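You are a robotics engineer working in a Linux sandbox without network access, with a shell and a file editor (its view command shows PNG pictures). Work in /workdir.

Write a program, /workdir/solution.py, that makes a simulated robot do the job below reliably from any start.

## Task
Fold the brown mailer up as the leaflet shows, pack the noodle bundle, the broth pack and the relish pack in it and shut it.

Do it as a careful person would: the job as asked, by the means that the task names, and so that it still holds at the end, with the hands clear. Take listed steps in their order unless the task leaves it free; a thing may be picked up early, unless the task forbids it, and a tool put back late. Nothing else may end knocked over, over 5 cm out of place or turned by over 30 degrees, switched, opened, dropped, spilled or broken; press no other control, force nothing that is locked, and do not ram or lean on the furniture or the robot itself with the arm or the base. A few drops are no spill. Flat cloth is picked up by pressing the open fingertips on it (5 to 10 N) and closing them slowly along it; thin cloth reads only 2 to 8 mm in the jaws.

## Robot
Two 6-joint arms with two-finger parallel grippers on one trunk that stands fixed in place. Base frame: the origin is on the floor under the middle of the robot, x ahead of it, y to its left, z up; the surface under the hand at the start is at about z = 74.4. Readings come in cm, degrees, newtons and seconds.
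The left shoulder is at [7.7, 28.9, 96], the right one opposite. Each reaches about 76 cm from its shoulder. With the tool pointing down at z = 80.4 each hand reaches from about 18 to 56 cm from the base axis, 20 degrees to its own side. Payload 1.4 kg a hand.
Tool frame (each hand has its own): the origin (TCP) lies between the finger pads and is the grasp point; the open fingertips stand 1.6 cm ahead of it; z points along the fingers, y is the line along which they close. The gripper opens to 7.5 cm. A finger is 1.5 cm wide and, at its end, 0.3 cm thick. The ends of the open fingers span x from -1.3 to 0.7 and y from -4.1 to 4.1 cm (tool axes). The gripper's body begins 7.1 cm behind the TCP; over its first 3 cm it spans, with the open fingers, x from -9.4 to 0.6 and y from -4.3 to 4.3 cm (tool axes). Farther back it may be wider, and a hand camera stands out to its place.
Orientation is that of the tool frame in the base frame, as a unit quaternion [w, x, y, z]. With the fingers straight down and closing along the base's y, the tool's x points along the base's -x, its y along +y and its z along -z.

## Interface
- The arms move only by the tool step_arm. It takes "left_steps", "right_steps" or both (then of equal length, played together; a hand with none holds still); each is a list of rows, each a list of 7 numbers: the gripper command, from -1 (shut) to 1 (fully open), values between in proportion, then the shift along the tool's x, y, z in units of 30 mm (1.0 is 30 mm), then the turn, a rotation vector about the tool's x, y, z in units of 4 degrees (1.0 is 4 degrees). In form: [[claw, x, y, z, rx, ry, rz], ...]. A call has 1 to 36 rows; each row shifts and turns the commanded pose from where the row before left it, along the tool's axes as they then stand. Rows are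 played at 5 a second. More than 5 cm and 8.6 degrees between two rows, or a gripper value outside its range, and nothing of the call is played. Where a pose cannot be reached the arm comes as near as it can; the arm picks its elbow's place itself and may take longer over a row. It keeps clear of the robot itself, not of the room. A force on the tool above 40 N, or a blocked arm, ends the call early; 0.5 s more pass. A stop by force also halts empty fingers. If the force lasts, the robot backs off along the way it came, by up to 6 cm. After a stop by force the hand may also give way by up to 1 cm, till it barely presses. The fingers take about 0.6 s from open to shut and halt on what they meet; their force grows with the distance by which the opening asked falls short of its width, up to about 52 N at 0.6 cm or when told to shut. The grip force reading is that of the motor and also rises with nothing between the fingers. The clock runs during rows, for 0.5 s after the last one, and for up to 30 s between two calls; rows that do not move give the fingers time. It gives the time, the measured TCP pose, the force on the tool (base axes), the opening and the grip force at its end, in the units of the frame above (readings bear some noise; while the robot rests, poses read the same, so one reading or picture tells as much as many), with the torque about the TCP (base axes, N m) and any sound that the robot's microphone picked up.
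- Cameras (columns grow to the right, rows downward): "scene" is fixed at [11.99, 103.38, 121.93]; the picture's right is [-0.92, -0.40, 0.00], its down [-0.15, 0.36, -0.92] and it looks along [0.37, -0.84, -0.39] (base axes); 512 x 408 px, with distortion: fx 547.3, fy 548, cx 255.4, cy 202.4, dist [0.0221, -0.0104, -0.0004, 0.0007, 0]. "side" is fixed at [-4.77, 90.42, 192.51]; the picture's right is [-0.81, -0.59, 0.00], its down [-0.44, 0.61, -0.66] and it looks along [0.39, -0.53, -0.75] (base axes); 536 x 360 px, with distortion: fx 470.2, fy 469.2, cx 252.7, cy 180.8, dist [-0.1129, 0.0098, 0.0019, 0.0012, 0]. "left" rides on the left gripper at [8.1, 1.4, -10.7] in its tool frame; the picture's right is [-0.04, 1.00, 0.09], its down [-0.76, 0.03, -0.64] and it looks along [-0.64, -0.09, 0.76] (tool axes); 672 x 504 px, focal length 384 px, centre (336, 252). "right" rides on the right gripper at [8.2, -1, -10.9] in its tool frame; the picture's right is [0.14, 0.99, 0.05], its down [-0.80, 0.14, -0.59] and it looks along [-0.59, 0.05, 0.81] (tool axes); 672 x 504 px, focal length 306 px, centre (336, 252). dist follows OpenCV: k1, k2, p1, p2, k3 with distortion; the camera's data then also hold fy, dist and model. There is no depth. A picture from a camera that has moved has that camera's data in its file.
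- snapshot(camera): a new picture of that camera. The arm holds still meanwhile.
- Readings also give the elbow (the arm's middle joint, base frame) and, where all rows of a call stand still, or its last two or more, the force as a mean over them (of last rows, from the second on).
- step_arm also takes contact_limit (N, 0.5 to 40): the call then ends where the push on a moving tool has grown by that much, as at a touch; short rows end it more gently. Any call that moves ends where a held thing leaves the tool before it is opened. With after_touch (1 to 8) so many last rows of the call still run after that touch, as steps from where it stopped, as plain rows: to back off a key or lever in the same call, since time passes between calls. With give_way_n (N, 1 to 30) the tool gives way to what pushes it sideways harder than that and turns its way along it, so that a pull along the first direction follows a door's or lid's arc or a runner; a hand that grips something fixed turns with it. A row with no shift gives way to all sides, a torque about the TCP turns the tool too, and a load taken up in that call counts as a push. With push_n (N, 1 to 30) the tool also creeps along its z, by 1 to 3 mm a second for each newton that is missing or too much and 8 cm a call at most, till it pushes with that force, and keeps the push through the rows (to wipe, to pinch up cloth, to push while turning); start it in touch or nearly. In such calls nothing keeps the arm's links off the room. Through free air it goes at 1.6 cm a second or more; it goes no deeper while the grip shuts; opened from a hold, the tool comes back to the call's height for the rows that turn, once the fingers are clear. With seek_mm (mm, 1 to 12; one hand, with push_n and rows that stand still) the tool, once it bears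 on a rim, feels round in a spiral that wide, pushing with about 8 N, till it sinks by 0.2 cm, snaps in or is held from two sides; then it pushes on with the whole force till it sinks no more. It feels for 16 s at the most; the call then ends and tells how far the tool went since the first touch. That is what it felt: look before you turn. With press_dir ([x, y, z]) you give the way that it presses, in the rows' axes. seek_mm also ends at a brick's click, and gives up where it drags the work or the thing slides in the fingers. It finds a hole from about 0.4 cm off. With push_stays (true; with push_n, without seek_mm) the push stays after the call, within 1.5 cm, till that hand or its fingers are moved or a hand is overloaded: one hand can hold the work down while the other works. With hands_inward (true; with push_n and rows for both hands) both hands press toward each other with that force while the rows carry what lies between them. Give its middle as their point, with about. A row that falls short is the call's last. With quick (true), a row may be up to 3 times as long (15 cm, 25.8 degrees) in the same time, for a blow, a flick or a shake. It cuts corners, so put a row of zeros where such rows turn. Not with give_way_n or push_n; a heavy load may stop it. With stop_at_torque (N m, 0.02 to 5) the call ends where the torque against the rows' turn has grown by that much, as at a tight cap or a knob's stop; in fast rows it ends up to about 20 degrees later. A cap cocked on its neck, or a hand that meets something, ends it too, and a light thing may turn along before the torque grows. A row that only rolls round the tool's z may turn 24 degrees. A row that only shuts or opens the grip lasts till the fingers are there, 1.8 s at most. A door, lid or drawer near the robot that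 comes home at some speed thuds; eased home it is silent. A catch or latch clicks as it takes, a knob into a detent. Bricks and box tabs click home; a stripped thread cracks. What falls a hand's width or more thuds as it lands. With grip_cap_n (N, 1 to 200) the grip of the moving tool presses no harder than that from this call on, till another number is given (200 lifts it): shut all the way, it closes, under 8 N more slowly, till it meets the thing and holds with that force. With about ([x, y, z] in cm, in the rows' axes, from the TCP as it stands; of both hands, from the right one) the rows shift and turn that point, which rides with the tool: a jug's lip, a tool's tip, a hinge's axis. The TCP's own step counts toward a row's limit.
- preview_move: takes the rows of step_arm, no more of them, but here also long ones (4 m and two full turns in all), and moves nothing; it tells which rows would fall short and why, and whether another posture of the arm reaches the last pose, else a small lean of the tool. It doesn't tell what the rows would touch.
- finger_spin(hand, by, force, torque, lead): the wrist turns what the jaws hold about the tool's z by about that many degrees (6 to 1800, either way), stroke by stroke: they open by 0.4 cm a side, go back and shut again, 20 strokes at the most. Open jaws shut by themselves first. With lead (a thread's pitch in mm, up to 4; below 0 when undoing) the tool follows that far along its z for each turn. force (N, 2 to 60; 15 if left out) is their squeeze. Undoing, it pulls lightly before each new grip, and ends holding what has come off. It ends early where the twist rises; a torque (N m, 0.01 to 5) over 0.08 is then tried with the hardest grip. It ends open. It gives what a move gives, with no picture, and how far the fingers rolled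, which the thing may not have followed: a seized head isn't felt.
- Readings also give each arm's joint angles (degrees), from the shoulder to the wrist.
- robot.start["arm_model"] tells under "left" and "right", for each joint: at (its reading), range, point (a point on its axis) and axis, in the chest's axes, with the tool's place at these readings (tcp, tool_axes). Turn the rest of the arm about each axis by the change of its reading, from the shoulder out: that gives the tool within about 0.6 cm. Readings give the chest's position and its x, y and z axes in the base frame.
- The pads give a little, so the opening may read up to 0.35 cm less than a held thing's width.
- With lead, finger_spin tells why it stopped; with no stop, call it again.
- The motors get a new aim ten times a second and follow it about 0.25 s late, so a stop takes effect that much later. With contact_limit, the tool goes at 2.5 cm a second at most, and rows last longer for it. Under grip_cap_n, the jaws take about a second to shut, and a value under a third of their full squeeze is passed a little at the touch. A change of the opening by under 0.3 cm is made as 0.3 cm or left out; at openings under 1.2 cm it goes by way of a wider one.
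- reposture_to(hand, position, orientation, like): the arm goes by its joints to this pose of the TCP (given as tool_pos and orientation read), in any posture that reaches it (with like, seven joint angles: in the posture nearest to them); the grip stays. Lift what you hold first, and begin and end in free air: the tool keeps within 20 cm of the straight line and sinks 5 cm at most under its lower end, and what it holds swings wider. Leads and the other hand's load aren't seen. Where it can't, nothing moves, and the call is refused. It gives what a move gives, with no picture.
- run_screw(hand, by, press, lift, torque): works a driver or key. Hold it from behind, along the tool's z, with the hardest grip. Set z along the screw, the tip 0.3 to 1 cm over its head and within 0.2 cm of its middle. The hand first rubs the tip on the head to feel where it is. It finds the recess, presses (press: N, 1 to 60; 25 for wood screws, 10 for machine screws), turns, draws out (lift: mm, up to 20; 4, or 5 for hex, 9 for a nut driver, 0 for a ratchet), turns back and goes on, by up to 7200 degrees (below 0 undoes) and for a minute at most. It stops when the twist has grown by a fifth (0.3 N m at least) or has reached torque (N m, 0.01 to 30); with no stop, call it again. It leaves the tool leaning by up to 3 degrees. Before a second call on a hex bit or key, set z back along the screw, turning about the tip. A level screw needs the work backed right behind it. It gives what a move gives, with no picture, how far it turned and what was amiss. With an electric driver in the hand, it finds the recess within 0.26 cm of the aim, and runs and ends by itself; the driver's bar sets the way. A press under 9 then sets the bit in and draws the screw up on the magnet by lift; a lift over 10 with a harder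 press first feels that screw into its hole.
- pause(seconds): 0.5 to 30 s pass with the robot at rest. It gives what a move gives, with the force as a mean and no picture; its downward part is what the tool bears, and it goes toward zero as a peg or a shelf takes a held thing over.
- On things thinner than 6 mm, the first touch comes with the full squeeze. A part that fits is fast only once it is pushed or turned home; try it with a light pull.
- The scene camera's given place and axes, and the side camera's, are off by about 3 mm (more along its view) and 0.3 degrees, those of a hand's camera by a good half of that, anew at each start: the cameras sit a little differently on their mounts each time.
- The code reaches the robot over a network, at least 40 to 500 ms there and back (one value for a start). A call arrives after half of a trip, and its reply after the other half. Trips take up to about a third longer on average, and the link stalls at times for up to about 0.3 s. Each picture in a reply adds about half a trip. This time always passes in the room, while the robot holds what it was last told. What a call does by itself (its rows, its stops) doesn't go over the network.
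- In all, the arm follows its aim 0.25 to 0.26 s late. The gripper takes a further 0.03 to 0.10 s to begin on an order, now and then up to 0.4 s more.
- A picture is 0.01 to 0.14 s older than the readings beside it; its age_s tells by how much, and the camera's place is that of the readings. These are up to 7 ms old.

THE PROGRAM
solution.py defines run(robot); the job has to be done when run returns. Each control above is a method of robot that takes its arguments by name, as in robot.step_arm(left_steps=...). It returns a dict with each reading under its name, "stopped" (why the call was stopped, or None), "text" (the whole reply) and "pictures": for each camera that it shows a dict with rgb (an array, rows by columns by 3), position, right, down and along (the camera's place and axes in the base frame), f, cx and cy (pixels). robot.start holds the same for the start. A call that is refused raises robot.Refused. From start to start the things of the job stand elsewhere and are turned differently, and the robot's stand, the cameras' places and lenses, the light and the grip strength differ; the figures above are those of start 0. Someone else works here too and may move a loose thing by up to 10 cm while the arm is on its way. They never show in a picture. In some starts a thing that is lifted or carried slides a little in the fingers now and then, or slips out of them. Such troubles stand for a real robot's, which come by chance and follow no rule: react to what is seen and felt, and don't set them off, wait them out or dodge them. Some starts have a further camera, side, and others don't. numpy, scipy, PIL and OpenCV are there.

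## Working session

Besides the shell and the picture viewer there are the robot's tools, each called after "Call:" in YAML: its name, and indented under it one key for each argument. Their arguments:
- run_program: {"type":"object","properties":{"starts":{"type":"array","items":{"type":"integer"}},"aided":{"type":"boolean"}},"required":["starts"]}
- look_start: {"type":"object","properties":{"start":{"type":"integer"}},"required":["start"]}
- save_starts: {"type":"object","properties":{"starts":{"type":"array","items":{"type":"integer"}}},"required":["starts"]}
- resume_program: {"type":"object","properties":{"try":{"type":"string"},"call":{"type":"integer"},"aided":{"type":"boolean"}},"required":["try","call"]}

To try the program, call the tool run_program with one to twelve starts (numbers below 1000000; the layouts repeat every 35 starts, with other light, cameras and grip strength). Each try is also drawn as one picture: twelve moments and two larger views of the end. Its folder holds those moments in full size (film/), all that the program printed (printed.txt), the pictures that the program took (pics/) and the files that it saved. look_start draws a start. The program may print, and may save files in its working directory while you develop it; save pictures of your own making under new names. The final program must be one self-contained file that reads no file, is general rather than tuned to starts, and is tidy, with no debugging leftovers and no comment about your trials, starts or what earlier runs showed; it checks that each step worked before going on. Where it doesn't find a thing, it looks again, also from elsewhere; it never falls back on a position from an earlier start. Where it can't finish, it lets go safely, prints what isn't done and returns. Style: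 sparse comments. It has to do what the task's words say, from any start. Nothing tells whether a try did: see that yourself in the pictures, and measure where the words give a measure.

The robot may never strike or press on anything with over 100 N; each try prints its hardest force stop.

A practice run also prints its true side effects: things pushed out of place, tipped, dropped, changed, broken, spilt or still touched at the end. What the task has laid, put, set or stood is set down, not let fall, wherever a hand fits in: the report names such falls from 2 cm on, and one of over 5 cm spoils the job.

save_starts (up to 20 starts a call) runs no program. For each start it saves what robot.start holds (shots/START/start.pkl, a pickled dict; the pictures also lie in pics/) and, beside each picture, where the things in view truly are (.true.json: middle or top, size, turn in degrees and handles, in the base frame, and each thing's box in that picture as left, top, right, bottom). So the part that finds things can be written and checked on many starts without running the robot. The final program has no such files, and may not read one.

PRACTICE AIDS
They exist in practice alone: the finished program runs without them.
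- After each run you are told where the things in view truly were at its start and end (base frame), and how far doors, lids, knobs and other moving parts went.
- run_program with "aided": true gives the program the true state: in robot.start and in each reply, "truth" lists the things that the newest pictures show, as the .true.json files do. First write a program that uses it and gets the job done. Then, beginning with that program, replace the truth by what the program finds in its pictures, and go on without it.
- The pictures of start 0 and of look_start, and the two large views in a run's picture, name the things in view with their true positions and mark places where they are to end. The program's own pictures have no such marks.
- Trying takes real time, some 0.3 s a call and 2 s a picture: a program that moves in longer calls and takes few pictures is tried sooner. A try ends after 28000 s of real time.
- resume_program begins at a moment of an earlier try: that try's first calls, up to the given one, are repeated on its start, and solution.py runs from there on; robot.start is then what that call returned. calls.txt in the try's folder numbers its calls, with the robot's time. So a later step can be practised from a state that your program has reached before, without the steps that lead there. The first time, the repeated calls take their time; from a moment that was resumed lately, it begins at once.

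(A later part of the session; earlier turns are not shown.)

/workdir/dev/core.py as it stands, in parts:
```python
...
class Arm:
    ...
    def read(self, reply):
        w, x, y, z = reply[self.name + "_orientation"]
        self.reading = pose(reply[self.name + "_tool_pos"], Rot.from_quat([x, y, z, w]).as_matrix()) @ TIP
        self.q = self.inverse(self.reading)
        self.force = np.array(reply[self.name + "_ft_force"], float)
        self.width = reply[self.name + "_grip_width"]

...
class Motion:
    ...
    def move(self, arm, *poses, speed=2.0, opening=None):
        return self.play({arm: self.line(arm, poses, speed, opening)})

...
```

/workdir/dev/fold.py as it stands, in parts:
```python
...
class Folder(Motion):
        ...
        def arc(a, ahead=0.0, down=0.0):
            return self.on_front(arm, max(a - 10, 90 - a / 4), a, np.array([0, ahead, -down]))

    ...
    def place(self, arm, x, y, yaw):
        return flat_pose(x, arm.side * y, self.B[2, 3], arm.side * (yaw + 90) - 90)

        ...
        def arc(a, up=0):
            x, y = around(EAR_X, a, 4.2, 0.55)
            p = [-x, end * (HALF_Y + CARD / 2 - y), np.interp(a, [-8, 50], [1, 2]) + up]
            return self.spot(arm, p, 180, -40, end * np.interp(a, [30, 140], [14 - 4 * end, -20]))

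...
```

```bash
cd /workdir/dev && ls -la && cat cfg.txt && cat core.py
```

```text
total 1484
drwxr-xr-x 2 agent agent    4096 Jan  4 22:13 .
drwxr-xr-x 7 agent agent    4096 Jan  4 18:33 ..
-rw-r--r-- 1 agent agent     656 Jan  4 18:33 H.npy
-rw-r--r-- 1 agent agent    4595 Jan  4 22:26 aid.py
-rw-r--r-- 1 agent agent    2519 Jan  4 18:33 base0.py
-rw-r--r-- 1 agent agent     411 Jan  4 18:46 body.py
-rw-r--r-- 1 agent agent    2295 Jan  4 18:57 boxm.py
-rw-r--r-- 1 agent agent    1021 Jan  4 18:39 cal.pkl
-rw-r--r-- 1 agent agent      23 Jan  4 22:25 cfg.txt
-rw-r--r-- 1 agent agent     980 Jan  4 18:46 coll.py
-rw-r--r-- 1 agent agent    1920 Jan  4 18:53 coll2.py
-rw-r--r-- 1 agent agent   10710 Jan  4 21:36 core.py
-rw-r--r-- 1 agent agent    1002 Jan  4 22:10 crease.py
-rwxr-xr-x 1 agent agent     560 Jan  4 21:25 d.sh
-rwxr-xr-x 1 agent agent     148 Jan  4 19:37 dry.sh
-rw-r--r-- 1 agent agent    2332 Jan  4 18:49 e1.py
-rw-r--r-- 1 agent agent    1718 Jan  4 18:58 e2.py
-rw-r--r-- 1 agent agent    1830 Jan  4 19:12 e3.py
-rw-r--r-- 1 agent agent    2041 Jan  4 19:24 e4.py
-rw-r--r-- 1 agent agent    2071 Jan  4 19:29 e5.py
-rw-r--r-- 1 agent agent    2079 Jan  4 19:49 e6.py
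-rw-r--r-- 1 agent agent    1290 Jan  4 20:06 e7.py
-rw-r--r-- 1 agent agent 1321812 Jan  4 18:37 err.pkl
-rw-r--r-- 1 agent agent     921 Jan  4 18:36 err1.py
-rw-r--r-- 1 agent agent    1628 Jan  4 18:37 err2.py
-rw-r--r-- 1 agent agent    4873 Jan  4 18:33 flat.py
-rw-r--r-- 1 agent agent   12165 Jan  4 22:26 fold.py
-rwxr-xr-x 1 agent agent     113 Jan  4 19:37 last.sh
-rwxr-xr-x 1 agent agent      55 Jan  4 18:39 mk.sh
-rwxr-xr-x 1 agent agent      78 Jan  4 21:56 py
-rw-r--r-- 1 agent agent    1307 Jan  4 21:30 reach.py
-rw-r--r-- 1 agent agent    1564 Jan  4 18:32 rect.py
-rw-r--r-- 1 agent agent    1779 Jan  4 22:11 rs.py
-rw-r--r-- 1 agent agent   15632 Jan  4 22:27 sim.py
-rw-r--r-- 1 agent agent    1032 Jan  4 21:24 st.py
-rw-r--r-- 1 agent agent     485 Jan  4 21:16 t1.py
-rw-r--r-- 1 agent agent     964 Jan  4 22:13 top.py
-rw-r--r-- 1 agent agent     313 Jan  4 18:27 tr.py
-rw-r--r-- 1 agent agent     916 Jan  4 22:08 wr.py
031_start7
back_wall(L)import re

import cv2
import numpy as np
from scipy.optimize import least_squares
from scipy.spatial.transform import Rotation as Rot

UP = np.array([0.0, 0.0, 1.0])


class Failed(Exception):
    pass


# ---------------------------------------------------------------- geometry

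def unit(v):
    v = np.asarray(v, float)
    return v / np.linalg.norm(v)


def sin(deg):
    return np.sin(np.radians(deg))


def cos(deg):
    return np.cos(np.radians(deg))


def wrap(deg):
    return (deg + 180) % 360 - 180


def pose(p=(0, 0, 0), R=None):
    T = np.eye(4)
    T[:3, 3] = p
    if R is not None:
        T[:3, :3] = R
    return T


def turn(rotvec, about=(0, 0, 0)):
    R = cv2.Rodrigues(np.radians(np.asarray(rotvec, float)))[0]
    return pose(about - R @ about, R)


def rotvec(R):
    return Rot.from_matrix(R[:3, :3]).as_rotvec(degrees=True)


def inv(T):
    return pose(-T[:3, :3].T @ T[:3, 3], T[:3, :3].T)


def apply(T, points):
    return np.asarray(points, float) @ T[:3, :3].T + T[:3, 3]


def heading(T):
    return np.degrees(np.arctan2(T[1, 0], T[0, 0]))


def flat_pose(x, y, z, yaw):
    return pose((x, y, z)) @ turn(yaw * UP)


def tool(p, z, x):
    z = unit(z)
    x = unit(x - z * (z @ x))
    return pose(p, np.c_[x, np.cross(z, x), z])


def hand(p, facing, pitch=0, roll=0):
    """Fingers down with the camera towards `facing`; then their tips swing that way by pitch, to its left by roll."""
    return pose(p) @ turn(facing * UP) @ turn([roll, 0, 0]) @ turn([0, -pitch, 0]) @ turn([180, 0, 0])


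def blend(A, B, t):
    T = A @ turn(t * rotvec(inv(A) @ B))
    T[:3, 3] = (1 - t) * A[:3, 3] + t * B[:3, 3]
    return T


def gap(A, B):
    return np.linalg.norm(A[:3, 3] - B[:3, 3]), np.linalg.norm(rotvec(inv(A) @ B))


# ---------------------------------------------------------------- arms

TIP = pose((0, 0, 1.6))
LIMITS = np.array([[-148, 173], [-88, 118], [16, 175], [-88, 88], [2, 178], [-118, 118]], float)
UPPER_ARM, FOREARM, ELBOW_BEND, WRIST = 26.4, 25.22, 13.76, 7.4
STIFFNESS = np.array([7500, 7500, 7500, 1000, 1000, 1000], float)  # N cm per radian
WRIST_TO_TIP = np.array([4.39, 0.0, 18.23])


class Arm:
    """Kinematics of one arm. All poses are those of the point between the fingertips."""

    def __init__(self, name, side):
        self.name, self.side = name, side
        self.root = np.array([6.0, 30.0 * side, 96.0])
        self.set_errors(np.zeros(14))

    def set_errors(self, e):
        self.errors = e
        self.mount = pose(e[6:9]) @ turn([e[12], e[13], 0], self.root)
        self.tool_shift = pose(e[9:12])

    def forward(self, q):
        a = -self.side * q[0]
        out, across = np.array([cos(a), sin(a), 0]), np.array([-sin(a), cos(a), 0])
        u, f, d, x0 = (sin(t) * out + cos(t) * UP for t in
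                       (q[1], q[1] + q[2] - ELBOW_BEND, sum(q[1:4]), sum(q[1:4]) + 90))
        b, r = self.side * (q[4] - 90), -self.side * q[5]
        z, y0 = cos(b) * d + sin(b) * across, cos(b) * across - sin(b) * d
        R = np.array([cos(r) * x0 + sin(r) * y0, cos(r) * y0 - sin(r) * x0, z]).T
        return pose(self.root + 2 * out + UPPER_ARM * u + FOREARM * f + WRIST * d + R @ WRIST_TO_TIP, R)

    def inverse(self, T):
        x, z = T[:3, 0], T[:3, 2]
        w = apply(T, -WRIST_TO_TIP) - self.root
        a = np.arctan2(w[1], w[0])
        out, across = np.array([np.cos(a), np.sin(a), 0]), np.array([-np.sin(a), np.cos(a), 0])
        pitch = np.arctan2(z @ out, z[2]) % (2 * np.pi)
        u, v = w @ out - WRIST * np.sin(pitch) - 2, w[2] - WRIST * np.cos(pitch)
        c = (u * u + v * v - UPPER_ARM ** 2 - FOREARM ** 2) / (2 * UPPER_ARM * FOREARM)
        bend = np.arccos(max(c, -1)) if c < 1 else 1 - c
        q2 = np.arctan2(u, v) - np.arctan2(FOREARM * np.sin(bend), UPPER_ARM + FOREARM * np.cos(bend))
        q3 = bend + np.radians(ELBOW_BEND)
        q5 = np.pi / 2 + self.side * np.arcsin(np.clip(z @ across, -1, 1))
        x0 = np.cos(pitch) * out - np.sin(pitch) * UP
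        q6 = self.side * np.arctan2(x0 @ T[:3, 1], x0 @ x)
        return np.degrees([-self.side * a, q2, q3, pitch - q2 - q3, q5, q6])

    def true_pose(self, q):
        return self.mount @ self.forward(q + self.errors[:6]) @ self.tool_shift

    def joints_for(self, T):
        return self.inverse(inv(self.mount) @ T @ inv(self.tool_shift)) - self.errors[:6]

    def margin(self, T):
        q = self.joints_for(T)
        return min((q - LIMITS[:, 0]).min(), (LIMITS[:, 1] - q).min())

    def jacobian(self, q, at=(0, 0, 0)):
        tip = apply(self.forward(q), at)
        return np.array([apply(self.forward(q + 0.1 * e), at) - tip for e in np.eye(6)]).T / np.radians(0.1)

    def loaded(self, T, force, at=(0, 0, 0)):
        """The pose to command so that, at T, the soft joints push with this force at this point of the tool."""
        q = self.joints_for(T)
        return self.true_pose(q + np.degrees(self.jacobian(q + self.errors[:6], at).T @ force / STIFFNESS))

    def push(self, lead=None):
        """The force with which the tip pushes when the command leads the joints by this much."""
        lead = self.q_aim - self.q if lead is None else lead
        weight = np.sqrt(STIFFNESS)
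        return np.linalg.lstsq(self.jacobian(self.q).T / weight[:, None], np.radians(lead) * weight, rcond=None)[0]

    def read(self, reply):
        w, x, y, z = reply[self.name + "_orientation"]
        self.reading = pose(reply[self.name + "_tool_pos"], Rot.from_quat([x, y, z, w]).as_matrix()) @ TIP
        self.q = self.inverse(self.reading)
        self.force = np.array(reply[self.name + "_ft_force"], float)
        self.width = reply[self.name + "_grip_width"]

    @property
    def now(self):
        return self.true_pose(self.q)

    @property
    def aim(self):
        return self.true_pose(self.q_aim)


class Motion:
    def __init__(self, robot):
        self.robot = robot
        self.left, self.right = self.arms = Arm("left", 1), Arm("right", -1)
        self.heard = ""
        self.take(robot.start)
        for arm in self.arms:
            arm.q_aim, arm.opening, arm.synced = arm.q, min(arm.width, 7.5), True

    def take(self, reply):
        self.reply = reply
        for arm in self.arms:
            arm.read(reply)

    def play(self, tracks, **options):
        """Plays, for each arm, a list of (joint angles, opening). Tells whether it was played to its end."""
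        n = max(map(len, tracks.values()))
        for first in range(0, n, 36):
            steps = {}
            for arm, track in tracks.items():
                rows = steps[arm.name + "_steps"] = []
                for i in range(first, min(n, first + 36)):
                    q, arm.opening = track[min(i, len(track) - 1)]
                    D = TIP @ inv(arm.forward(arm.q_aim)) @ arm.forward(q) @ inv(TIP)
                    rows.append([float(v) for v in (arm.opening / 3.75 - 1, *D[:3, 3] / 3, *rotvec(D) / 4)])
                    arm.q_aim = q
            self.take(self.robot.step_arm(**steps, **options))
            if self.reply["stopped"] or re.search(r"\brow \d", self.reply["text"]):
                for arm in tracks:
                    arm.q_aim, arm.synced = arm.q, False
                if "left the tool" not in self.reply["text"]:
                    raise Failed(self.reply["stopped"] or "a move fell short")
                return False
        return True

    def resync(self, arm):
        """Sets the commanded pose anew; the hand has to be in free air."""
        T = arm.reading @ inv(TIP)
        x, y, z, w = Rot.from_matrix(T[:3, :3]).as_quat()
        arm.q_aim, arm.synced = arm.q, True
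        self.take(self.robot.reposture_to(hand=arm.name, position=T[:3, 3].tolist(), orientation=[w, x, y, z]))

    def line(self, arm, poses, speed=2.0, opening=None):
        opening = arm.opening if opening is None else opening
        track, A = [], arm.aim
        for B in poses:
            d, a = gap(A, B)
            n = int(max(d / speed, a / min(7, 4 * speed)) - 1e-6) + 1
            for i in range(1, n + 1):
                T = blend(A, B, i / n)
                if arm.margin(T) < 0:
                    raise Failed(f"the {arm.name} hand cannot reach {T[:3, 3].round(1)} {arm.joints_for(T).round()}")
                track.append((arm.joints_for(T), opening))
            A = B
        return track

    def sweep(self, arm, T, opening=None):
        opening = arm.opening if opening is None else opening
        if arm.margin(T) < 0:
            raise Failed(f"the {arm.name} hand cannot reach {T[:3, 3].round(1)} {arm.joints_for(T).round()}")
        if not arm.synced:
            self.resync(arm)
        q0, q1 = arm.q_aim, arm.joints_for(T)
        probes = [arm.forward(q) for q in np.linspace(q0, q1, 9)]
        n = int(8 * max(max(d / 3.5, a / 7.5) for d, a in map(gap, probes, probes[1:]))) + 1
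        return [(q, opening) for q in np.linspace(q0, q1, n + 1)[1:]]

    def move(self, arm, *poses, speed=2.0, opening=None):
        return self.play({arm: self.line(arm, poses, speed, opening)})

    def swing(self, arm, T, opening=None):
        return self.play({arm: self.sweep(arm, T, opening)})

    def wait(self, seconds):
        self.take(self.robot.pause(seconds=seconds))

    def grip(self, arm, opening, force=200):
        self.play({arm: [(arm.q_aim, opening)]}, grip_cap_n=force)

    def follow(self, arm, path, first, last, most=10, stride=1.5, force=0.0):
        """Leads the tip along path(first..last) against a load, pushing as hard as that takes. Tells how far it got."""
        ts = np.linspace(first, last + 0.2 * (last - first), 121)
        points = np.array([path(t)[:3, 3] for t in ts])
        way = np.r_[0, np.linalg.norm(np.diff(points, axis=0), axis=1).cumsum()]
        ahead = np.gradient(points, way, axis=0)
        i, stalls = 0, 0
        while way[100] - way[i] > 0.15 and stalls < 2:
            j = min(100, np.searchsorted(way, way[i] + stride))
            self.move(arm, arm.loaded(path(ts[j]), force * ahead[j]), speed=1)
            before, i = i, min(119, np.linalg.norm(points - arm.now[:3, 3], axis=1).argmin())
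            give = ((ahead[j] @ arm.jacobian(arm.q)) ** 2 / STIFFNESS).sum()
            stalls += force >= most and i <= before + 1
            force = np.clip(force + 0.8 * (way[j] - way[i]) / give, 0, most)
        return ts[i]

    def settle(self, arm, T, tolerance=0.12, tries=3):
        """Shifts the command till the tip rests at T in spite of the joints' friction."""
        for _ in range(tries):
            miss = (T - arm.now)[:3, 3]
            if np.abs(miss).max() < tolerance:
                break
            self.move(arm, pose(0.8 * miss.clip(-1, 1)) @ arm.aim)
```

```bash
cd /workdir/dev && cat boxm.py && cat fold.py && cat aid.py && cat t1.py && cat d.sh && cat mk.sh && cat last.sh
```

```text
# ---------------------------------------------------------------- the mailer
# Its frame lies on the counter under the middle of the base: x to the right, y towards the lid.

CARD = 0.3
HALF_X, HALF_Y, HEIGHT = 10.33, 5.9, 6.3
EAR_X, WING_X, LID_Y, TUCK_Y = 10.0, 9.22, 12.23, 23.75
TOP_X, INNER_X, EDGE_X = 16.63, 17.31, 23.45


def mirrored(half):
    return half + [(-x, y) for x, y in half[::-1]]


def cut_panels():
    """name: (parent, point on the crease, axis of the crease, outline on the flat blank)"""
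    panels = {
        "base": (None, None, None, mirrored([(HALF_X, -HALF_Y), (HALF_X, HALF_Y)])),
        "front": ("base", (0, -HALF_Y), (-1, 0), mirrored([(EAR_X, -12.2), (EAR_X, -HALF_Y)])),
        "back": ("base", (0, HALF_Y), (1, 0), mirrored([(EAR_X, HALF_Y), (EAR_X, LID_Y)])),
        "lid": ("back", (0, LID_Y), (1, 0), mirrored([(WING_X, LID_Y), (WING_X, TUCK_Y)])),
        "tuck": ("lid", (0, TUCK_Y), (1, 0), mirrored([(8.77, TUCK_Y), (8.75, 27.6), (8.1, 28.8), (6.95, 29.4)])),
    }
    ear = [(EAR_X, 6.2), (15.2, 6.2), (15.5, 6.5), (15.5, 10.42), (13.0, 11.83), (EAR_X, 12.02)]
    wing = [(WING_X, 12.6), (10.13, 12.67), (11.44, 13.3), (12.98, 14.8), (14.6, 17.28), (14.6, 21.15), (WING_X, 23.08)]
    sides = {
        "front ear": ("front", EAR_X, [(x, -y) for x, y in ear[::-1]]),
        "back ear": ("back", EAR_X, ear),
        "wing": ("lid", WING_X, wing),
        "outer": ("base", HALF_X, [(HALF_X, -6.06), (TOP_X, -6.06), (TOP_X, 6.06), (HALF_X, 6.06)]),
        "top": ("outer", TOP_X, [(TOP_X, -5.67), (INNER_X, -5.64), (INNER_X, 5.64), (TOP_X, 5.67)]),
        "inner": ("top", INNER_X, [(INNER_X, -5.64), (EDGE_X, -5.35), (EDGE_X, 5.35), (INNER_X, 5.64)]),
    }
    for side, s in (("left ", -1), ("right ", 1)):
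        for name, (parent, x, outline) in sides.items():
            parent = side + parent if parent in sides else parent
            panels[side + name] = (parent, (s * x, 0), (0, -s), [(s * u, v) for u, v in outline[::s]])
    return panels


PANELS = cut_panels()


def panel_frames(B, folds):
    frames = {"base": B}
    for name, (parent, point, axis, _) in PANELS.items():
        if parent:
            frames[name] = frames[parent] @ turn(folds.get(name, 0) * np.r_[axis, 0], np.r_[point, CARD / 2])
    return frames


# ---------------------------------------------------------------- folding
# Poses are written for the left hand in the mailer's frame; the right hand takes their mirror images.

FLEX = 45.0  # N per cm by which the links bend, unseen by the motors
GRIP_X, GRIP_PITCH = -6.3, -22


def overfold(rest):
    """How far a crease has to be bent to spring back to this angle."""
    return 11 + rest / 0.63


def moment(length, angle):
    """What it takes, in N cm, to bend a crease of this length on to this angle."""
    return 1.35 * length * np.radians(min(angle, 7 + 0.38 * angle))


def around(hinge, angle, r, off):
    """(outward, up) of a point r along a panel folded by angle, and off its outer face."""
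    return hinge + r * cos(angle) + off * sin(angle), CARD / 2 + r * sin(angle) - off * cos(angle)


class Folder(Motion):
    def spot(self, arm, p, facing, pitch=0, roll=0, finger=0, force=None, frame=np.eye(4)):
        """The pose that puts the tip (or the finger that far from it) at p, pushing with force."""
        T = frame @ hand(p, facing, pitch, roll) @ pose([0, -finger, 0])
        T = self.B @ np.diag([arm.side, 1, 1, 1]) @ T @ np.diag([1, arm.side, 1, 1])
        if force is None:
            return T
        force = self.B[:3, :3] @ np.multiply(force, [arm.side, 1, 1])
        return arm.loaded(pose(force / FLEX) @ T, force, (0, finger * arm.side, 0))

    def where(self, arm, finger=0):
        return apply(inv(self.B) @ arm.now, (0, finger * arm.side, 0)) * [arm.side, 1, 1]

    def other(self, arm):
        return self.right if arm is self.left else self.left

    def park(self, *arms):
        self.play({arm: self.sweep(arm, hand([32, 30 * arm.side, 90], 180)) for arm in arms})

    def rise(self, arm, by=10):
        self.move(arm, arm.now, pose(by * UP) @ arm.now)

    def hold(self, arm, x, y, *stance, force=20):
        self.swing(arm, self.spot(arm, [x, y, 9], *stance[:2]), 0)
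        self.move(arm, self.spot(arm, [x, y, 3], *stance[:2]), self.spot(arm, [x, y, 0.8], *stance))
        self.move(arm, self.spot(arm, [x, y, 0.5], *stance, force=-force * UP), speed=1)

    def easy(self, arm, p):
        """The tip at p, leaning towards the shoulder as far as the distance calls for."""
        d = p - arm.root
        return hand(p, np.degrees(np.arctan2(d[1], d[0])) + 180, -np.clip(1.2 * (np.hypot(*d[:2]) - 28), 0, 45))

    def slide_blank(self, goal):
        """One stroke: a finger of each hand presses on the flat blank and takes it along."""
        middle = pose([0, 7, 0])
        way = [blend(self.B @ middle, goal @ middle, t) @ inv(middle) for t in np.linspace(0, 1, 21)]
        pairs = [[(-13.5, 0), (13.5, 0)], [(-12.7, -9), (11.7, 19)], [(-11.7, 19), (12.7, -9)], [(3, -9), (-3, 26.5)]]
        pairs = [np.c_[pair[::order], [CARD, CARD]] for pair in pairs for order in (1, -1)]
        pair = max(pairs, key=lambda pair: unit(-np.diff(apply(way[10], pair), axis=0)[0])[1])
        paths = {arm: np.array([apply(B, point) for B in way]) for arm, point in zip(self.arms, pair)}

        def pressing(arm, p, drag=0):
            return arm.joints_for(arm.loaded(self.easy(arm, p), drag - 12 * UP)), 0

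        self.play({arm: self.sweep(arm, self.easy(arm, path[0] + 5 * UP), 0) for arm, path in paths.items()})
        self.play({arm: self.line(arm, [self.easy(arm, path[0])], 1.2) + [pressing(arm, path[0])] for arm, path in paths.items()})
        drags = {arm: [6 * unit(v) for v in np.gradient(path, axis=0)] for arm, path in paths.items()}
        self.play({arm: [pressing(arm, *step) for step in zip(path, drags[arm])] for arm, path in paths.items()})
        note(self, 'slid', *self.arms)
        self.play({arm: self.line(arm, [pose(-0.5 * UP) @ arm.now, pose(6 * UP) @ arm.now]) for arm in self.arms})
        self.look('slid')

    def pinch_up(self, arm, edge, facing, pitch, inner, lift, squeeze=10):
        """Catches a flat flap's edge with one finger while the other bears down behind its crease, and rocks it up."""
        inward = inner * np.array([sin(facing), -cos(facing), 0])
        level, tilt = 0.5 * abs(sin(pitch)), 2.3
        for attempt in range(5):
            p = np.r_[edge, level] - 0.25 * inward

            def above(z):
                return self.spot(arm, p + z * UP, facing, pitch, inner * -tilt, -3.75 * inner)

            self.swing(arm, above(3.5), 7.5)
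            self.move(arm, above(0.6))
            self.settle(arm, above(0.6), 0.08, 4)
            self.move(arm, above(-0.2))
            self.move(arm, self.spot(arm, p + 6.15 * (inward + sin(tilt) * UP), facing, pitch, inner * -tilt, 2.4 * inner,
                                     3 * inward - 28 * UP), speed=0.8)
            self.grip(arm, 0, squeeze)
            note(self, 'squeeze', arm)
            if arm.width > 5.3:
                break
            tilt += 1
            self.rise(arm, 2)
            self.grip(arm, 7.5)
            self.look()
        else:
            raise Failed("no flap's edge could be caught")
        width = arm.width
        pivot = p + 7.35 * inward + CARD * UP

        def rocked(angle, opening, force=26, shift=0):
            T = self.spot(arm, pivot + shift, facing, pitch, inner * angle, inner * opening / 2, force * (0.1 * inward - UP))
            return arm.joints_for(T)

        self.play({arm: [(rocked(angle, width), 0) for angle in np.linspace(-1, lift, 14)]})
        self.wait(1)
        note(self, 'rocked', arm)
        self.play({arm: [(arm.q_aim + t * (rocked(lift, 7.4, 12) - arm.q_aim), 7.4) for t in np.linspace(0.2, 1, 5)]})
        self.move(arm, pose(0.7 * UP) @ arm.now, above(5))
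        self.look('pinched')

    def on_front(self, arm, wall=90, base=0, force=None):
        """The hand on the front wall, when that and the base stand at these angles to the counter."""
        y, z = around(-HALF_Y, base, 2 * HALF_Y, 0)
        return self.spot(arm, [GRIP_X, 0, 0.6], 180, GRIP_PITCH, force=force, frame=pose([0, -y, z]) @ turn([90 - wall, 0, 0]))

    def grab_front(self, arm):
        def closing(opening, z=0.0, force=None):
            p = np.array([GRIP_X, -5.5, 0.5 + z]) + (1 - opening / 7.5) * np.array([0, -0.25, 0.8])
            return self.spot(arm, p, 180, GRIP_PITCH, 0, opening / 2, force)

        self.swing(arm, closing(7.5, 5), 7.5)
        self.move(arm, closing(7.5, 0.3))
        self.play({arm: [(arm.joints_for(closing(w, 0, -min(10, 2.5 * w) * UP)), w) for w in np.linspace(7.5, 0, 16)]}, grip_cap_n=200)
        self.move(arm, arm.now)
        self.look()
        self.grip(arm, 1.8)
        self.move(arm, self.on_front(arm, force=-5 * UP))
        self.grip(arm, 0)
        self.look('closed')
        note(self, 'closed', arm)

    def tow(self, arm, goal):
        """Draws the mailer, held by its front wall, over the counter."""
        self.move(arm, self.on_front(arm))
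        self.B = goal
        self.move(arm, self.on_front(arm), speed=1)
        self.settle(arm, self.on_front(arm), 0.3, 2)
        self.look('towed')

    def front_wall(self, arm):
        self.pinch_up(arm, (-4, -12.2), 180, -10, 1, 28)
        self.pinch_up(arm, (-4, -12.3), 180, -10, 1, 48, 7)
        self.grab_front(arm)

    def back_wall(self, arm, over=143):
        """Turns the base up and over the back wall, which stays on the counter."""
        holder = self.other(arm)

        def arc(a, ahead=0.0, down=0.0):
            return self.on_front(arm, max(a - 10, 90 - a / 4), a, np.array([0, ahead, -down]))

        def lifting(a):
            force = (moment(20, a) + 18) / (2 * HALF_Y)
            return arc(a, force * sin(a), np.interp(a, [80, 108], [0, 6]) - force * cos(a))

        self.tow(arm, self.place(arm, 30.5, -4, -73))
        self.hold(holder, -7, 11.2, 180, -24, 17, force=22)
        self.move(arm, *map(lifting, np.linspace(5, 80, 15)))
        note(self, 'up', arm, holder)
        self.move(arm, *map(lifting, np.linspace(84, 108, 8)))
        note(self, 'up', arm, holder)
        self.move(holder, holder.now, self.spot(holder, [-11, 14.5, 2], 188, -15), self.spot(holder, [-20, 14, 6], 215, -15),
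                  self.spot(holder, [-24, 10, 14], 230, -25))
        note(self, 'left', arm)
        self.play({holder: self.sweep(holder, hand([32, 30 * holder.side, 90], 180)),
                   arm: self.line(arm, [arc(a, np.interp(a, [108, 125], [3, 0]), 8) for a in np.linspace(108, 120, 10)])})
        note(self, 'beyond', arm)
        self.B = self.place(arm, 32, -2, -48)
        self.move(arm, arc(125, 0, 7), speed=1)
        note(self, 'turned', arm)
        for a in np.linspace(125, over, 4)[1:]:
            self.move(arm, arc(a, 0, 6), speed=0.5)
            note(self, 'to %.0f' % a, arm)
        self.wait(8)
        note(self, 'over', arm)
        self.move(arm, *map(arc, np.linspace(over, 85, 12)))
        note(self, 'back', arm)
        self.B = self.place(arm, 38, -4, -70)
        self.move(arm, *map(arc, np.linspace(60, 0, 12)), speed=1.2)
        self.look('back')

    def place(self, arm, x, y, yaw):
        return flat_pose(x, arm.side * y, self.B[2, 3], arm.side * (yaw + 90) - 90)

    def ear(self, arm, end, over=155):
        """end is -1 for the front ear, 1 for the back one."""
        def arc(a, up=0):
            x, y = around(EAR_X, a, 4.2, 0.55)
            p = [-x, end * (HALF_Y + CARD / 2 - y), np.interp(a, [-8, 50], [1, 2]) + up]
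            return self.spot(arm, p, 180, -40, end * np.interp(a, [30, 140], [14 - 4 * end, -20]))

        self.swing(arm, self.spot(arm, [-18, end * 7.3, 11], 180, -40), 0)
        self.move(arm, self.spot(arm, [-18, end * 7.3, 2], 180, -40), arc(-8))
        self.follow(arm, arc, -8, 80, most=5)
        note(self, 'half', arm)
        self.follow(arm, arc, 80, over, most=6, force=1.5)
        note(self, 'over', arm)
        self.move(arm, *map(arc, np.linspace(over, 75, 6)), arc(70, 9))
        self.look('ear')

    def ears(self, arm):
        holder = self.other(arm)
        self.hold(holder, -4.5, 0, 270, -20, 18)
        self.ear(arm, -1)
        self.ear(arm, 1)
        self.rise(holder)

    def side_wall(self, arm):
        holder = self.other(arm)

        def straddle(outer, roll):
            def heading_(a):
                return np.array([-cos(a), 0, sin(a)])

            top = np.array([-HALF_X, -0.5, CARD / 2]) + HEIGHT * heading_(outer)
            low = top - 3.3 * heading_(outer) + CARD / 2 * heading_(outer - 90)
            high = top + 0.68 * heading_(outer + roll / 2) + 3.3 * heading_(outer + roll) + CARD / 2 * heading_(outer + roll - 90)
            span = high - low
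            opening = min(7.5, np.linalg.norm(span) * np.interp(outer, [20, 55], [0, 1]))
            lean = min(np.interp(outer, [45, 80], [58, 68]), np.degrees(np.arctan2(span[2], span[0])))
            force = 2 * heading_(outer + roll + 90) + np.interp(roll, [60, 180], [0, 7]) * heading_(180)
            high[2] = max(high[2], 1.2)
            return arm.joints_for(self.spot(arm, high, 270, -15, lean, -opening / 2, force)), opening

        def rod(x, z):
            return self.spot(arm, [x, -0.5, z], 270, -15, 58)

        self.park(holder)
        self.swing(arm, self.spot(arm, [-20, 0, 10], 270, -15), 7.5)
        self.pinch_up(arm, (-EDGE_X, -0.5), 270, -10, -1, 36)
        self.swing(arm, self.spot(arm, [-20, 0, 10], 270, -15), 0)
        self.swing(arm, rod(-26, 4))
        self.look('lifted')
        self.hold(holder, -1.5, 0, 270, -20, 25)
        self.move(arm, rod(-24.8, 0.5))
        self.settle(arm, rod(-24.8, 0.5))
        self.move(arm, rod(-23, 0.5), rod(-21.5, 1.2), speed=1)
        note(self, 'under', arm)
        self.move(arm, arm.true_pose(straddle(5, 40)[0]), speed=1)
        for part in ((5, 40), (45, 35)), ((45, 35), (90, 55)), ((90, 55), (90, 100)), ((90, 100), (90, 140)), ((90, 140), (90, 180)):
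            self.play({arm: [straddle(*p) for p in np.linspace(*part, 9)[1:]]}, grip_cap_n=20)
            note(self, 'roll', arm)
        self.grip(arm, 0, 20)
        note(self, 'shut', arm)
        self.move(arm, arm.now)
        self.grip(arm, 3)
        self.rise(arm)
        self.rise(holder)
        self.look('side')

import pickle, sys, os
sys.path.insert(0,'/workdir/dev')
np.set_printoptions(precision=2,suppress=True,linewidth=200)
SHORT={'front wall':'F','back wall':'B','left front ear':'LFe','right front ear':'RFe','left back ear':'LBe','right back ear':'RBe','left outer wall':'Lo','left wall top':'Lt','left inner wall':'Li','right outer wall':'Ro','right wall top':'Rt','right inner wall':'Ri','lid':'lid','tuck flap':'tuck','left lid wing':'Lw','right lid wing':'Rw'}
def tdict(r): return {t['name']:t for t in r.get('truth',[])}
def tangles(r):
    d=tdict(r); return {v:d['brown mailer '+k]['now'] for k,v in SHORT.items() if 'brown mailer '+k in d}
def tbox(r):
    d=tdict(r); m=d['brown mailer']; yaw=m['yaw']; c=np.array(m['centre'],float)
    A=[0j];B=[complex(*c[:2])]
    for k,v in {'left outer wall':-10.33,'right outer wall':10.33,'front wall':-5.9j,'back wall':5.93j}.items():
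        if 'brown mailer '+k in d: A.append(v);B.append(complex(*d['brown mailer '+k]['pivot'][:2]))
    A=np.array(A);B=np.array(B)
    if len(A)>3:
        yaw+=np.clip(wrap(np.degrees(np.angle(((B-B.mean())*np.conj(A-A.mean())).sum()))-yaw),-.5,.5)
    if not m['tilt']: c[2]=(c[2]+sum(m['foot_top_z']))/3
    return flat_pose(c[0],c[1],c[2]-.15,yaw)
KNOWN=('clock','left_','right_','chest','left joints allow','right joints allow')
SAID={}
def note(m,tag,*arms,B=None):
    r=m.reply; s=f"{tag} t{r['clock']:.0f}"
    if 'truth' in r and 'brown mailer' in tdict(r):
        b=tdict(r)['brown mailer']; s+=f" box{b['centre']}{b['yaw']:.0f}/{b['tilt']} ".replace(', ',',')+' '.join(f'{k}{v:.0f}' for k,v in tangles(r).items() if abs(v-SAID.get(k,0))>=.8 and not SAID.update({k:v}))
        if B is None: B=m.B if b['tilt']>8 else tbox(r)
    for a in arms:
        s+=f" |{a.name[0]} {(inv(B)@a.now)[:3,3].round(1)} F{(B[:3,:3].T@a.force).round().astype(int)}"+(f" w{a.width:.2f}/{r[a.name+'_grasp_force']:.0f}" if a.width-a.opening>.1 else '')
    extra=[l for l in r['text'].split('\n') if not l.startswith(KNOWN)]
    print(' '.join(s.split()),*sorted(m.__dict__.pop('touched',[])))
    if 'touch' in r: m.robot.shot(tag)
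_take=Motion.take
def take(self,r):
    _take(self,r); self.touched=self.__dict__.get('touched',set())|set(r.get('touch',[]))
    extra=[l for l in r['text'].split('\n') if not l.startswith(KNOWN)]
    self.touched|={'!'+e.replace('ARMS CLOSE ','').split(' at ')[0].replace(' ','_') for e in extra if e[:4] in ('ARMS','PLAT')}; extra=[e for e in extra if e[:4] not in ('ARMS','PLAT')]
    if extra or r['stopped']: print('  !!',round(r['clock']),*extra)
    if 'sim' not in sys.modules and hasattr(self.left,'q_aim'):
        with open('state.pkl','ab') as f: pickle.dump((skey(r),{a.name:dict(q_aim=a.q_aim,opening=a.opening,errors=a.errors) for a in self.arms},{k:v for k,v in r.items() if k!='pictures'},getattr(self,'kept',None)),f)
Motion.take=take
def skey(r): return tuple(r['left_tool_pos'])+tuple(r['right_tool_pos'])+(r['clock'],)
def states(path):
    with open(path,'rb') as f:
        while f.peek(1): yield pickle.load(f)
def resume(robot,name,cls=Motion):
    m=cls(robot); k=np.array(skey(robot.start)); s=min(states(f'/workdir/runs/{name}/state.pkl'),key=lambda s:np.abs(k-s[0]).sum()); print('resumed',np.abs(k-s[0]).sum())
    for a in m.arms: a.__dict__.update(s[1][a.name]); a.set_errors(a.errors)
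    m.kept=s[3]
    return m
def begin(robot,s=0,cls=Motion):
    m=cls(robot); C=pickle.load(open('/workdir/dev/cal.pkl','rb'))
    for a in m.arms: a.set_errors(C[s,a.name])
    m.play({a:m.sweep(a,hand([32,30*a.side,90],180),0) for a in m.arms})
    return m
def easy(a,p):
    d=p-a.root; r=np.hypot(*d[:2]); return hand(p,np.degrees(np.arctan2(d[1],d[0]))+180,-np.clip((r-25)*1.2,0,45))
def twist(m,B2):
    B=tbox(m.reply); M=blend(B,B2,.5); P={a:apply(inv(M),apply(M,[0,1,0])+[0,11*a.side,0]) for a in m.arms}
    g=lambda a,B,z: easy(a,apply(B,P[a]+[0,0,z]))
    m.play({a:m.sweep(a,g(a,B,4),0) for a in m.arms})
    m.play({a:m.line(a,[g(a,B,.3),a.loaded(g(a,B,.3),-5*UP)],1) for a in m.arms})
    m.play({a:[(a.joints_for(a.loaded(g(a,blend(B,B2,t),.3),-5*UP)),0) for t in np.linspace(0,1,20)] for a in m.arms})
    m.play({a:m.line(a,[g(a,B2,4)],1) for a in m.arms}); note(m,'turned')
    m.play({a:m.sweep(a,hand([32,30*a.side,90],180),0) for a in m.arms})
if 'sim' not in sys.modules:
    import builtins
    def print(*a,**k):
        with open('log.txt','a') as f: builtins.print(*a,**k,file=f)
def _take_front(self,arm):
    self.swing(arm,pose(9*UP)@self.on_front(arm),4); self.move(arm,self.on_front(arm)); self.grip(arm,0)
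Folder.tf=_take_front
def _look(self,tag='look'):
    self.B=tbox(self.reply); note(self,tag)
Folder.look=_look
def run(robot):
    cfg=open('/workdir/dev/cfg.txt').read().split('\n') if 'sim' not in sys.modules else ['7',os.environ['ST']]
    m=resume(robot,cfg[0],Folder) if '_' in cfg[0] else begin(robot,int(cfg[0]),Folder); m.look()
    try:
        for s in cfg[1].split(): eval('m.'+s+('' if ')' in s else '()'),{**globals(),**dict(m=m,L=m.left,R=m.right)})
    except Failed as e: print('FAILED',e)
#!/bin/bash
# d.sh "stages" "extra Sim args"
./mk.sh core.py boxm.py fold.py aid.py t1.py
ST="$1" python3 -c "
from sim import *
W=dict(front=87,back=87,lid=-60); E={**W,**{s+e+' ear':86 for s in ('left ','right ') for e in ('front','back')}}; S={**E,**{s+e:90 for s in ('left ','right ') for e in ('outer','top','inner','front ear','back ear')},'front':89,'back':89}
Sim.views=${VW:-[(-.5,-1,.7)]}
go(Sim(**{**dict(box=(37.5,10,74.4,-90),errors=cal(7)),**dict($2)}),sel=slice(${SL:-None}),cols=${CO:-5})" | cut -c1-${WD:-200} | sed -E 's/,7[345]\.[0-9]\]/]/'
#!/bin/bash
cd /workdir/dev; cat "$@" > ../solution.py
#!/bin/bash
d=$(ls -d /workdir/runs/*start${1:-*} | tail -1); echo $d; sed -E 's/,7[345]\.[0-9]\]/]/' $d/log.txt
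```

```bash
cd /workdir/dev && python3 - <<'E'
import re
s=open('fold.py').read()
s=s.replace("self.place(arm, 30.5, -4, -73)","self.place(arm, 31.2, -4, -73)")
s=s.replace("""        self.move(arm, *map(arc, np.linspace(60, 0, 12)), speed=1.2)
""","""        self.move(arm, *map(arc, np.linspace(60, 5, 12)), arc(0, 0, 5), speed=1.2)
""")
open('fold.py','w').write(s)
E
sed -i 's/lid=-60/lid=0/' d.sh
time ./d.sh "tf(L) back_wall(L)" "box=(33,0,74.8,-77),folds={'front':80}"
```

```text
look t1 box[33.0,-0.0]-77/0 F80
towed t11 box[31.5,-3.8]-73/0 F89 L:front
up t22 box[36.1,-2.1,80.7]-74/76 F-6 B75 lid1 |l [-6.5 3.6 12.5] F[-1 -2 0] w0.26/0 |r [ 7.1 10.8 -0.9] F[-1 -1 20] L:front R:back
up t24 box[39.3,-1.3,80.6]-74/109 F-13 B108 |l [-6.4 10.4 11.7] F[ 0 -2 7] w0.26/0 |r [ 7.1 10.8 -0.9] F[-1 0 20] L:front R(5):base R(5):front R:back
left t28 box[39.7,-1.5,80.5]-73/110 F-15 B110 RFe-1 |l [-6.1 10.8 11.6] F[ 0 -2 4] w0.26/0 L:front R(3):front R(5):base R(5):front R(5):right front ear R:back
beyond t30 box[40.8,-1.2,80.0]-73/122 B122 |l [-6.1 13. 10.3] F[0 1 6] w0.27/0 L:front
turned t32 box[41.5,3.6,80.5]-49/123 F-11 LBe3 Lo-5 Lw3 |l [-4.6 14.1 10.4] F[2 1 7] w0.27/0 L:front
to 131 t33 box[41.5,4.1,80.1]-49/129 B128 Lo-4 |l [-4.8 15.1 9.7] F[2 1 6] w0.27/0 L:front
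to 137 t35 box[41.5,4.5,79.6]-49/135 B134 RFe0 LBe2 RBe-5 Lo-3 Ro2 Lw2 |l [-4.9 15.9 8.8] F[2 1 6] w0.27/0 L:front
to 143 t36 box[41.5,4.8,79.3]-49/142 B138 LBe1 RBe-8 Lo-1 Lt1 Li1 lid5 |l [-5.1 16.6 7.9] F[2 2 7] w0.27/0 L:front
over t39 box[41.0,4.8,79.3]-50/144 F-13 LBe-0 RBe-5 lid7 Lw1 |l [-5.3 16.4 7.9] F[2 1 6] w0.27/0 L:front
back t42 box[36.4,1.6,81.2]-48/81 F-6 B80 RBe1 Lo1 Ro-1 lid1 Rw1 |l [-5.8 4.6 12.8] F[0 0 0] w0.26/0 L:front
back t47 box[38.4,-4.8]-71/1 F87 B79 Lt-0 Li-0 lid-2 Rw0 L:front
real	0m11.401s
user	0m11.428s
sys	0m0.139s
```

```bash
cd /workdir/dev && ./mk.sh core.py boxm.py fold.py aid.py t1.py
```

```text
(no output)
```

Call:
resume_program:
  try: "031_start7"
  call: 42
  aided: true

```text
start 7: the program ran to its end; ended at 145 s after 17 calls; force stops 0; side effects: kit box front is still touched; picture: runs/033_start7/film.png
truly, at the start (base frame, cm): brown mailer middle [38.1, 10.5, 75.0], turned -102.0 degrees; noodle bundle middle [30.3, -18.6, 75.7], turned -50.0 degrees; brown mailer inside top [38.5, 10.4, 75.1], turned -102.0 degrees; broth pack middle [52.0, 48.5, 75.6], turned 17.0 degrees; relish pack middle [38.9, -39.1, 75.6], turned -151.0 degrees; brown mailer right inner wall middle [33.7, -9.5, 75.0], turned to 0.0 degrees (shut 90.0, open 0.0); brown mailer right wall top middle [34.5, -6.1, 75.0], turned to 0.0 degrees (shut 90.0, open 0.0); brown mailer right outer wall middle [35.2, -2.7, 75.0], turned to -0.0 degrees (shut 90.0, open 0.0); brown mailer right front ear middle [26.7, 0.0, 75.0], turned to -0.0 degrees (shut 90.0, open 0.0); brown mailer right back ear middle [44.1, -3.8, 75.0], turned to 0.0 degrees (shut 90.0, open 0.0); brown mailer front wall middle [29.3, 12.4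, 75.0], turned to 0.0 degrees (shut 90.0, open 0.0); brown mailer left front ear middle [32.1, 24.7, 75.0], turned to -0.0 degrees (shut 90.0, open 0.0); brown mailer left outer wall middle [41.0, 23.6, 75.0], turned to -0.0 degrees (shut 90.0, open 0.0); brown mailer right lid wing middle [53.2, -4.7, 75.0], turned to 0.0 degrees (shut 90.0, open 0.0); brown mailer left wall top middle [41.7, 27.0, 75.0], turned to 0.0 degrees (shut 90.0, open 0.0); brown mailer back wall middle [47.0, 8.5, 75.0], turned to -0.0 degrees (shut 90.0, open 0.0)
truly, at the end (base frame, cm): brown mailer middle [38.2, -4.2, 75.0], turned -70.0 degrees; noodle bundle middle [28.2, -20.1, 75.7], turned -70.0 degrees; brown mailer inside top [38.6, -4.1, 75.1], turned -70.0 degrees; broth pack middle [52.0, 48.5, 75.6], turned 17.0 degrees; relish pack middle [38.9, -39.1, 75.6], turned -151.0 degrees; brown mailer left front ear middle [28.3, 5.7, 78.0], turned to 0.0 degrees (shut 90.0, open 0.0); brown mailer front wall middle [32.6, -6.2, 78.1], turned to 88.7 degrees (shut 90.0, open 0.0); brown mailer left outer wall middle [33.7, 8.5, 75.0], turned to 0.8 degrees (shut 90.0, open 0.0); brown mailer left wall top middle [32.5, 11.8, 75.1], turned to 0.1 degrees (shut 90.0, open 0.0); brown mailer left back ear middle [40.6, 10.0, 77.8], turned to 0.1 degrees (shut 90.0, open 0.0); brown mailer left inner wall middle [31.4, 15.0, 75.1], turned to -0.0 degrees (shut 90.0, open 0.0); brown mailer back wall middle [44.9, -1.8, 77.9], turned to 67.4 degrees (shut 90.0, open 0.0); brown mailer right front ear middle [36.8, -18.1, 78.0], turned to -1.4 degrees (shut 90.0, open 0.0); brown mailer left lid wing middle [44.2, 10.2, 86.2], turned to 0.6 degrees (shut 90.0, open 0.0); brown mailer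 lid middle [48.1, -0.7, 86.1], turned to 0.3 degrees (shut 90.0, open 0.0); brown mailer right inner wall middle [45.1, -23.5, 75.0], turned to -0.0 degrees (shut 90.0, open 0.0)
truly, parts that move: brown mailer right inner wall turns from 90 (shut) to 0 (open) degrees: 0 at the start, 0 to 0 on the way, -0 at the end; brown mailer right wall top turns from 90 (shut) to 0 (open) degrees: 0 at the start, 0 to 0.1 on the way, 0.1 at the end; brown mailer right outer wall turns from 90 (shut) to 0 (open) degrees: -0 at the start, -0.4 to 0.2 on the way, -0.4 at the end; brown mailer right front ear turns from 90 (shut) to 0 (open) degrees: -0 at the start, -1.5 to 0.1 on the way, -1.4 at the end; brown mailer right back ear turns from 90 (shut) to 0 (open) degrees: 0 at the start, 0 to 0.5 on the way, 0.5 at the end; brown mailer front wall turns from 90 (shut) to 0 (open) degrees: 0 at the start, -21.4 to 88.9 on the way, 88.7 at the end; brown mailer left front ear turns from 90 (shut) to 0 (open) degrees: -0 at the start, -0 to -0 on the way, 0 at the end; brown mailer left outer wall turns from 90 (shut) to 0 (open) degrees: -0 at the start, -1.7 to 0.8 on the way, 0.8 at the end
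```

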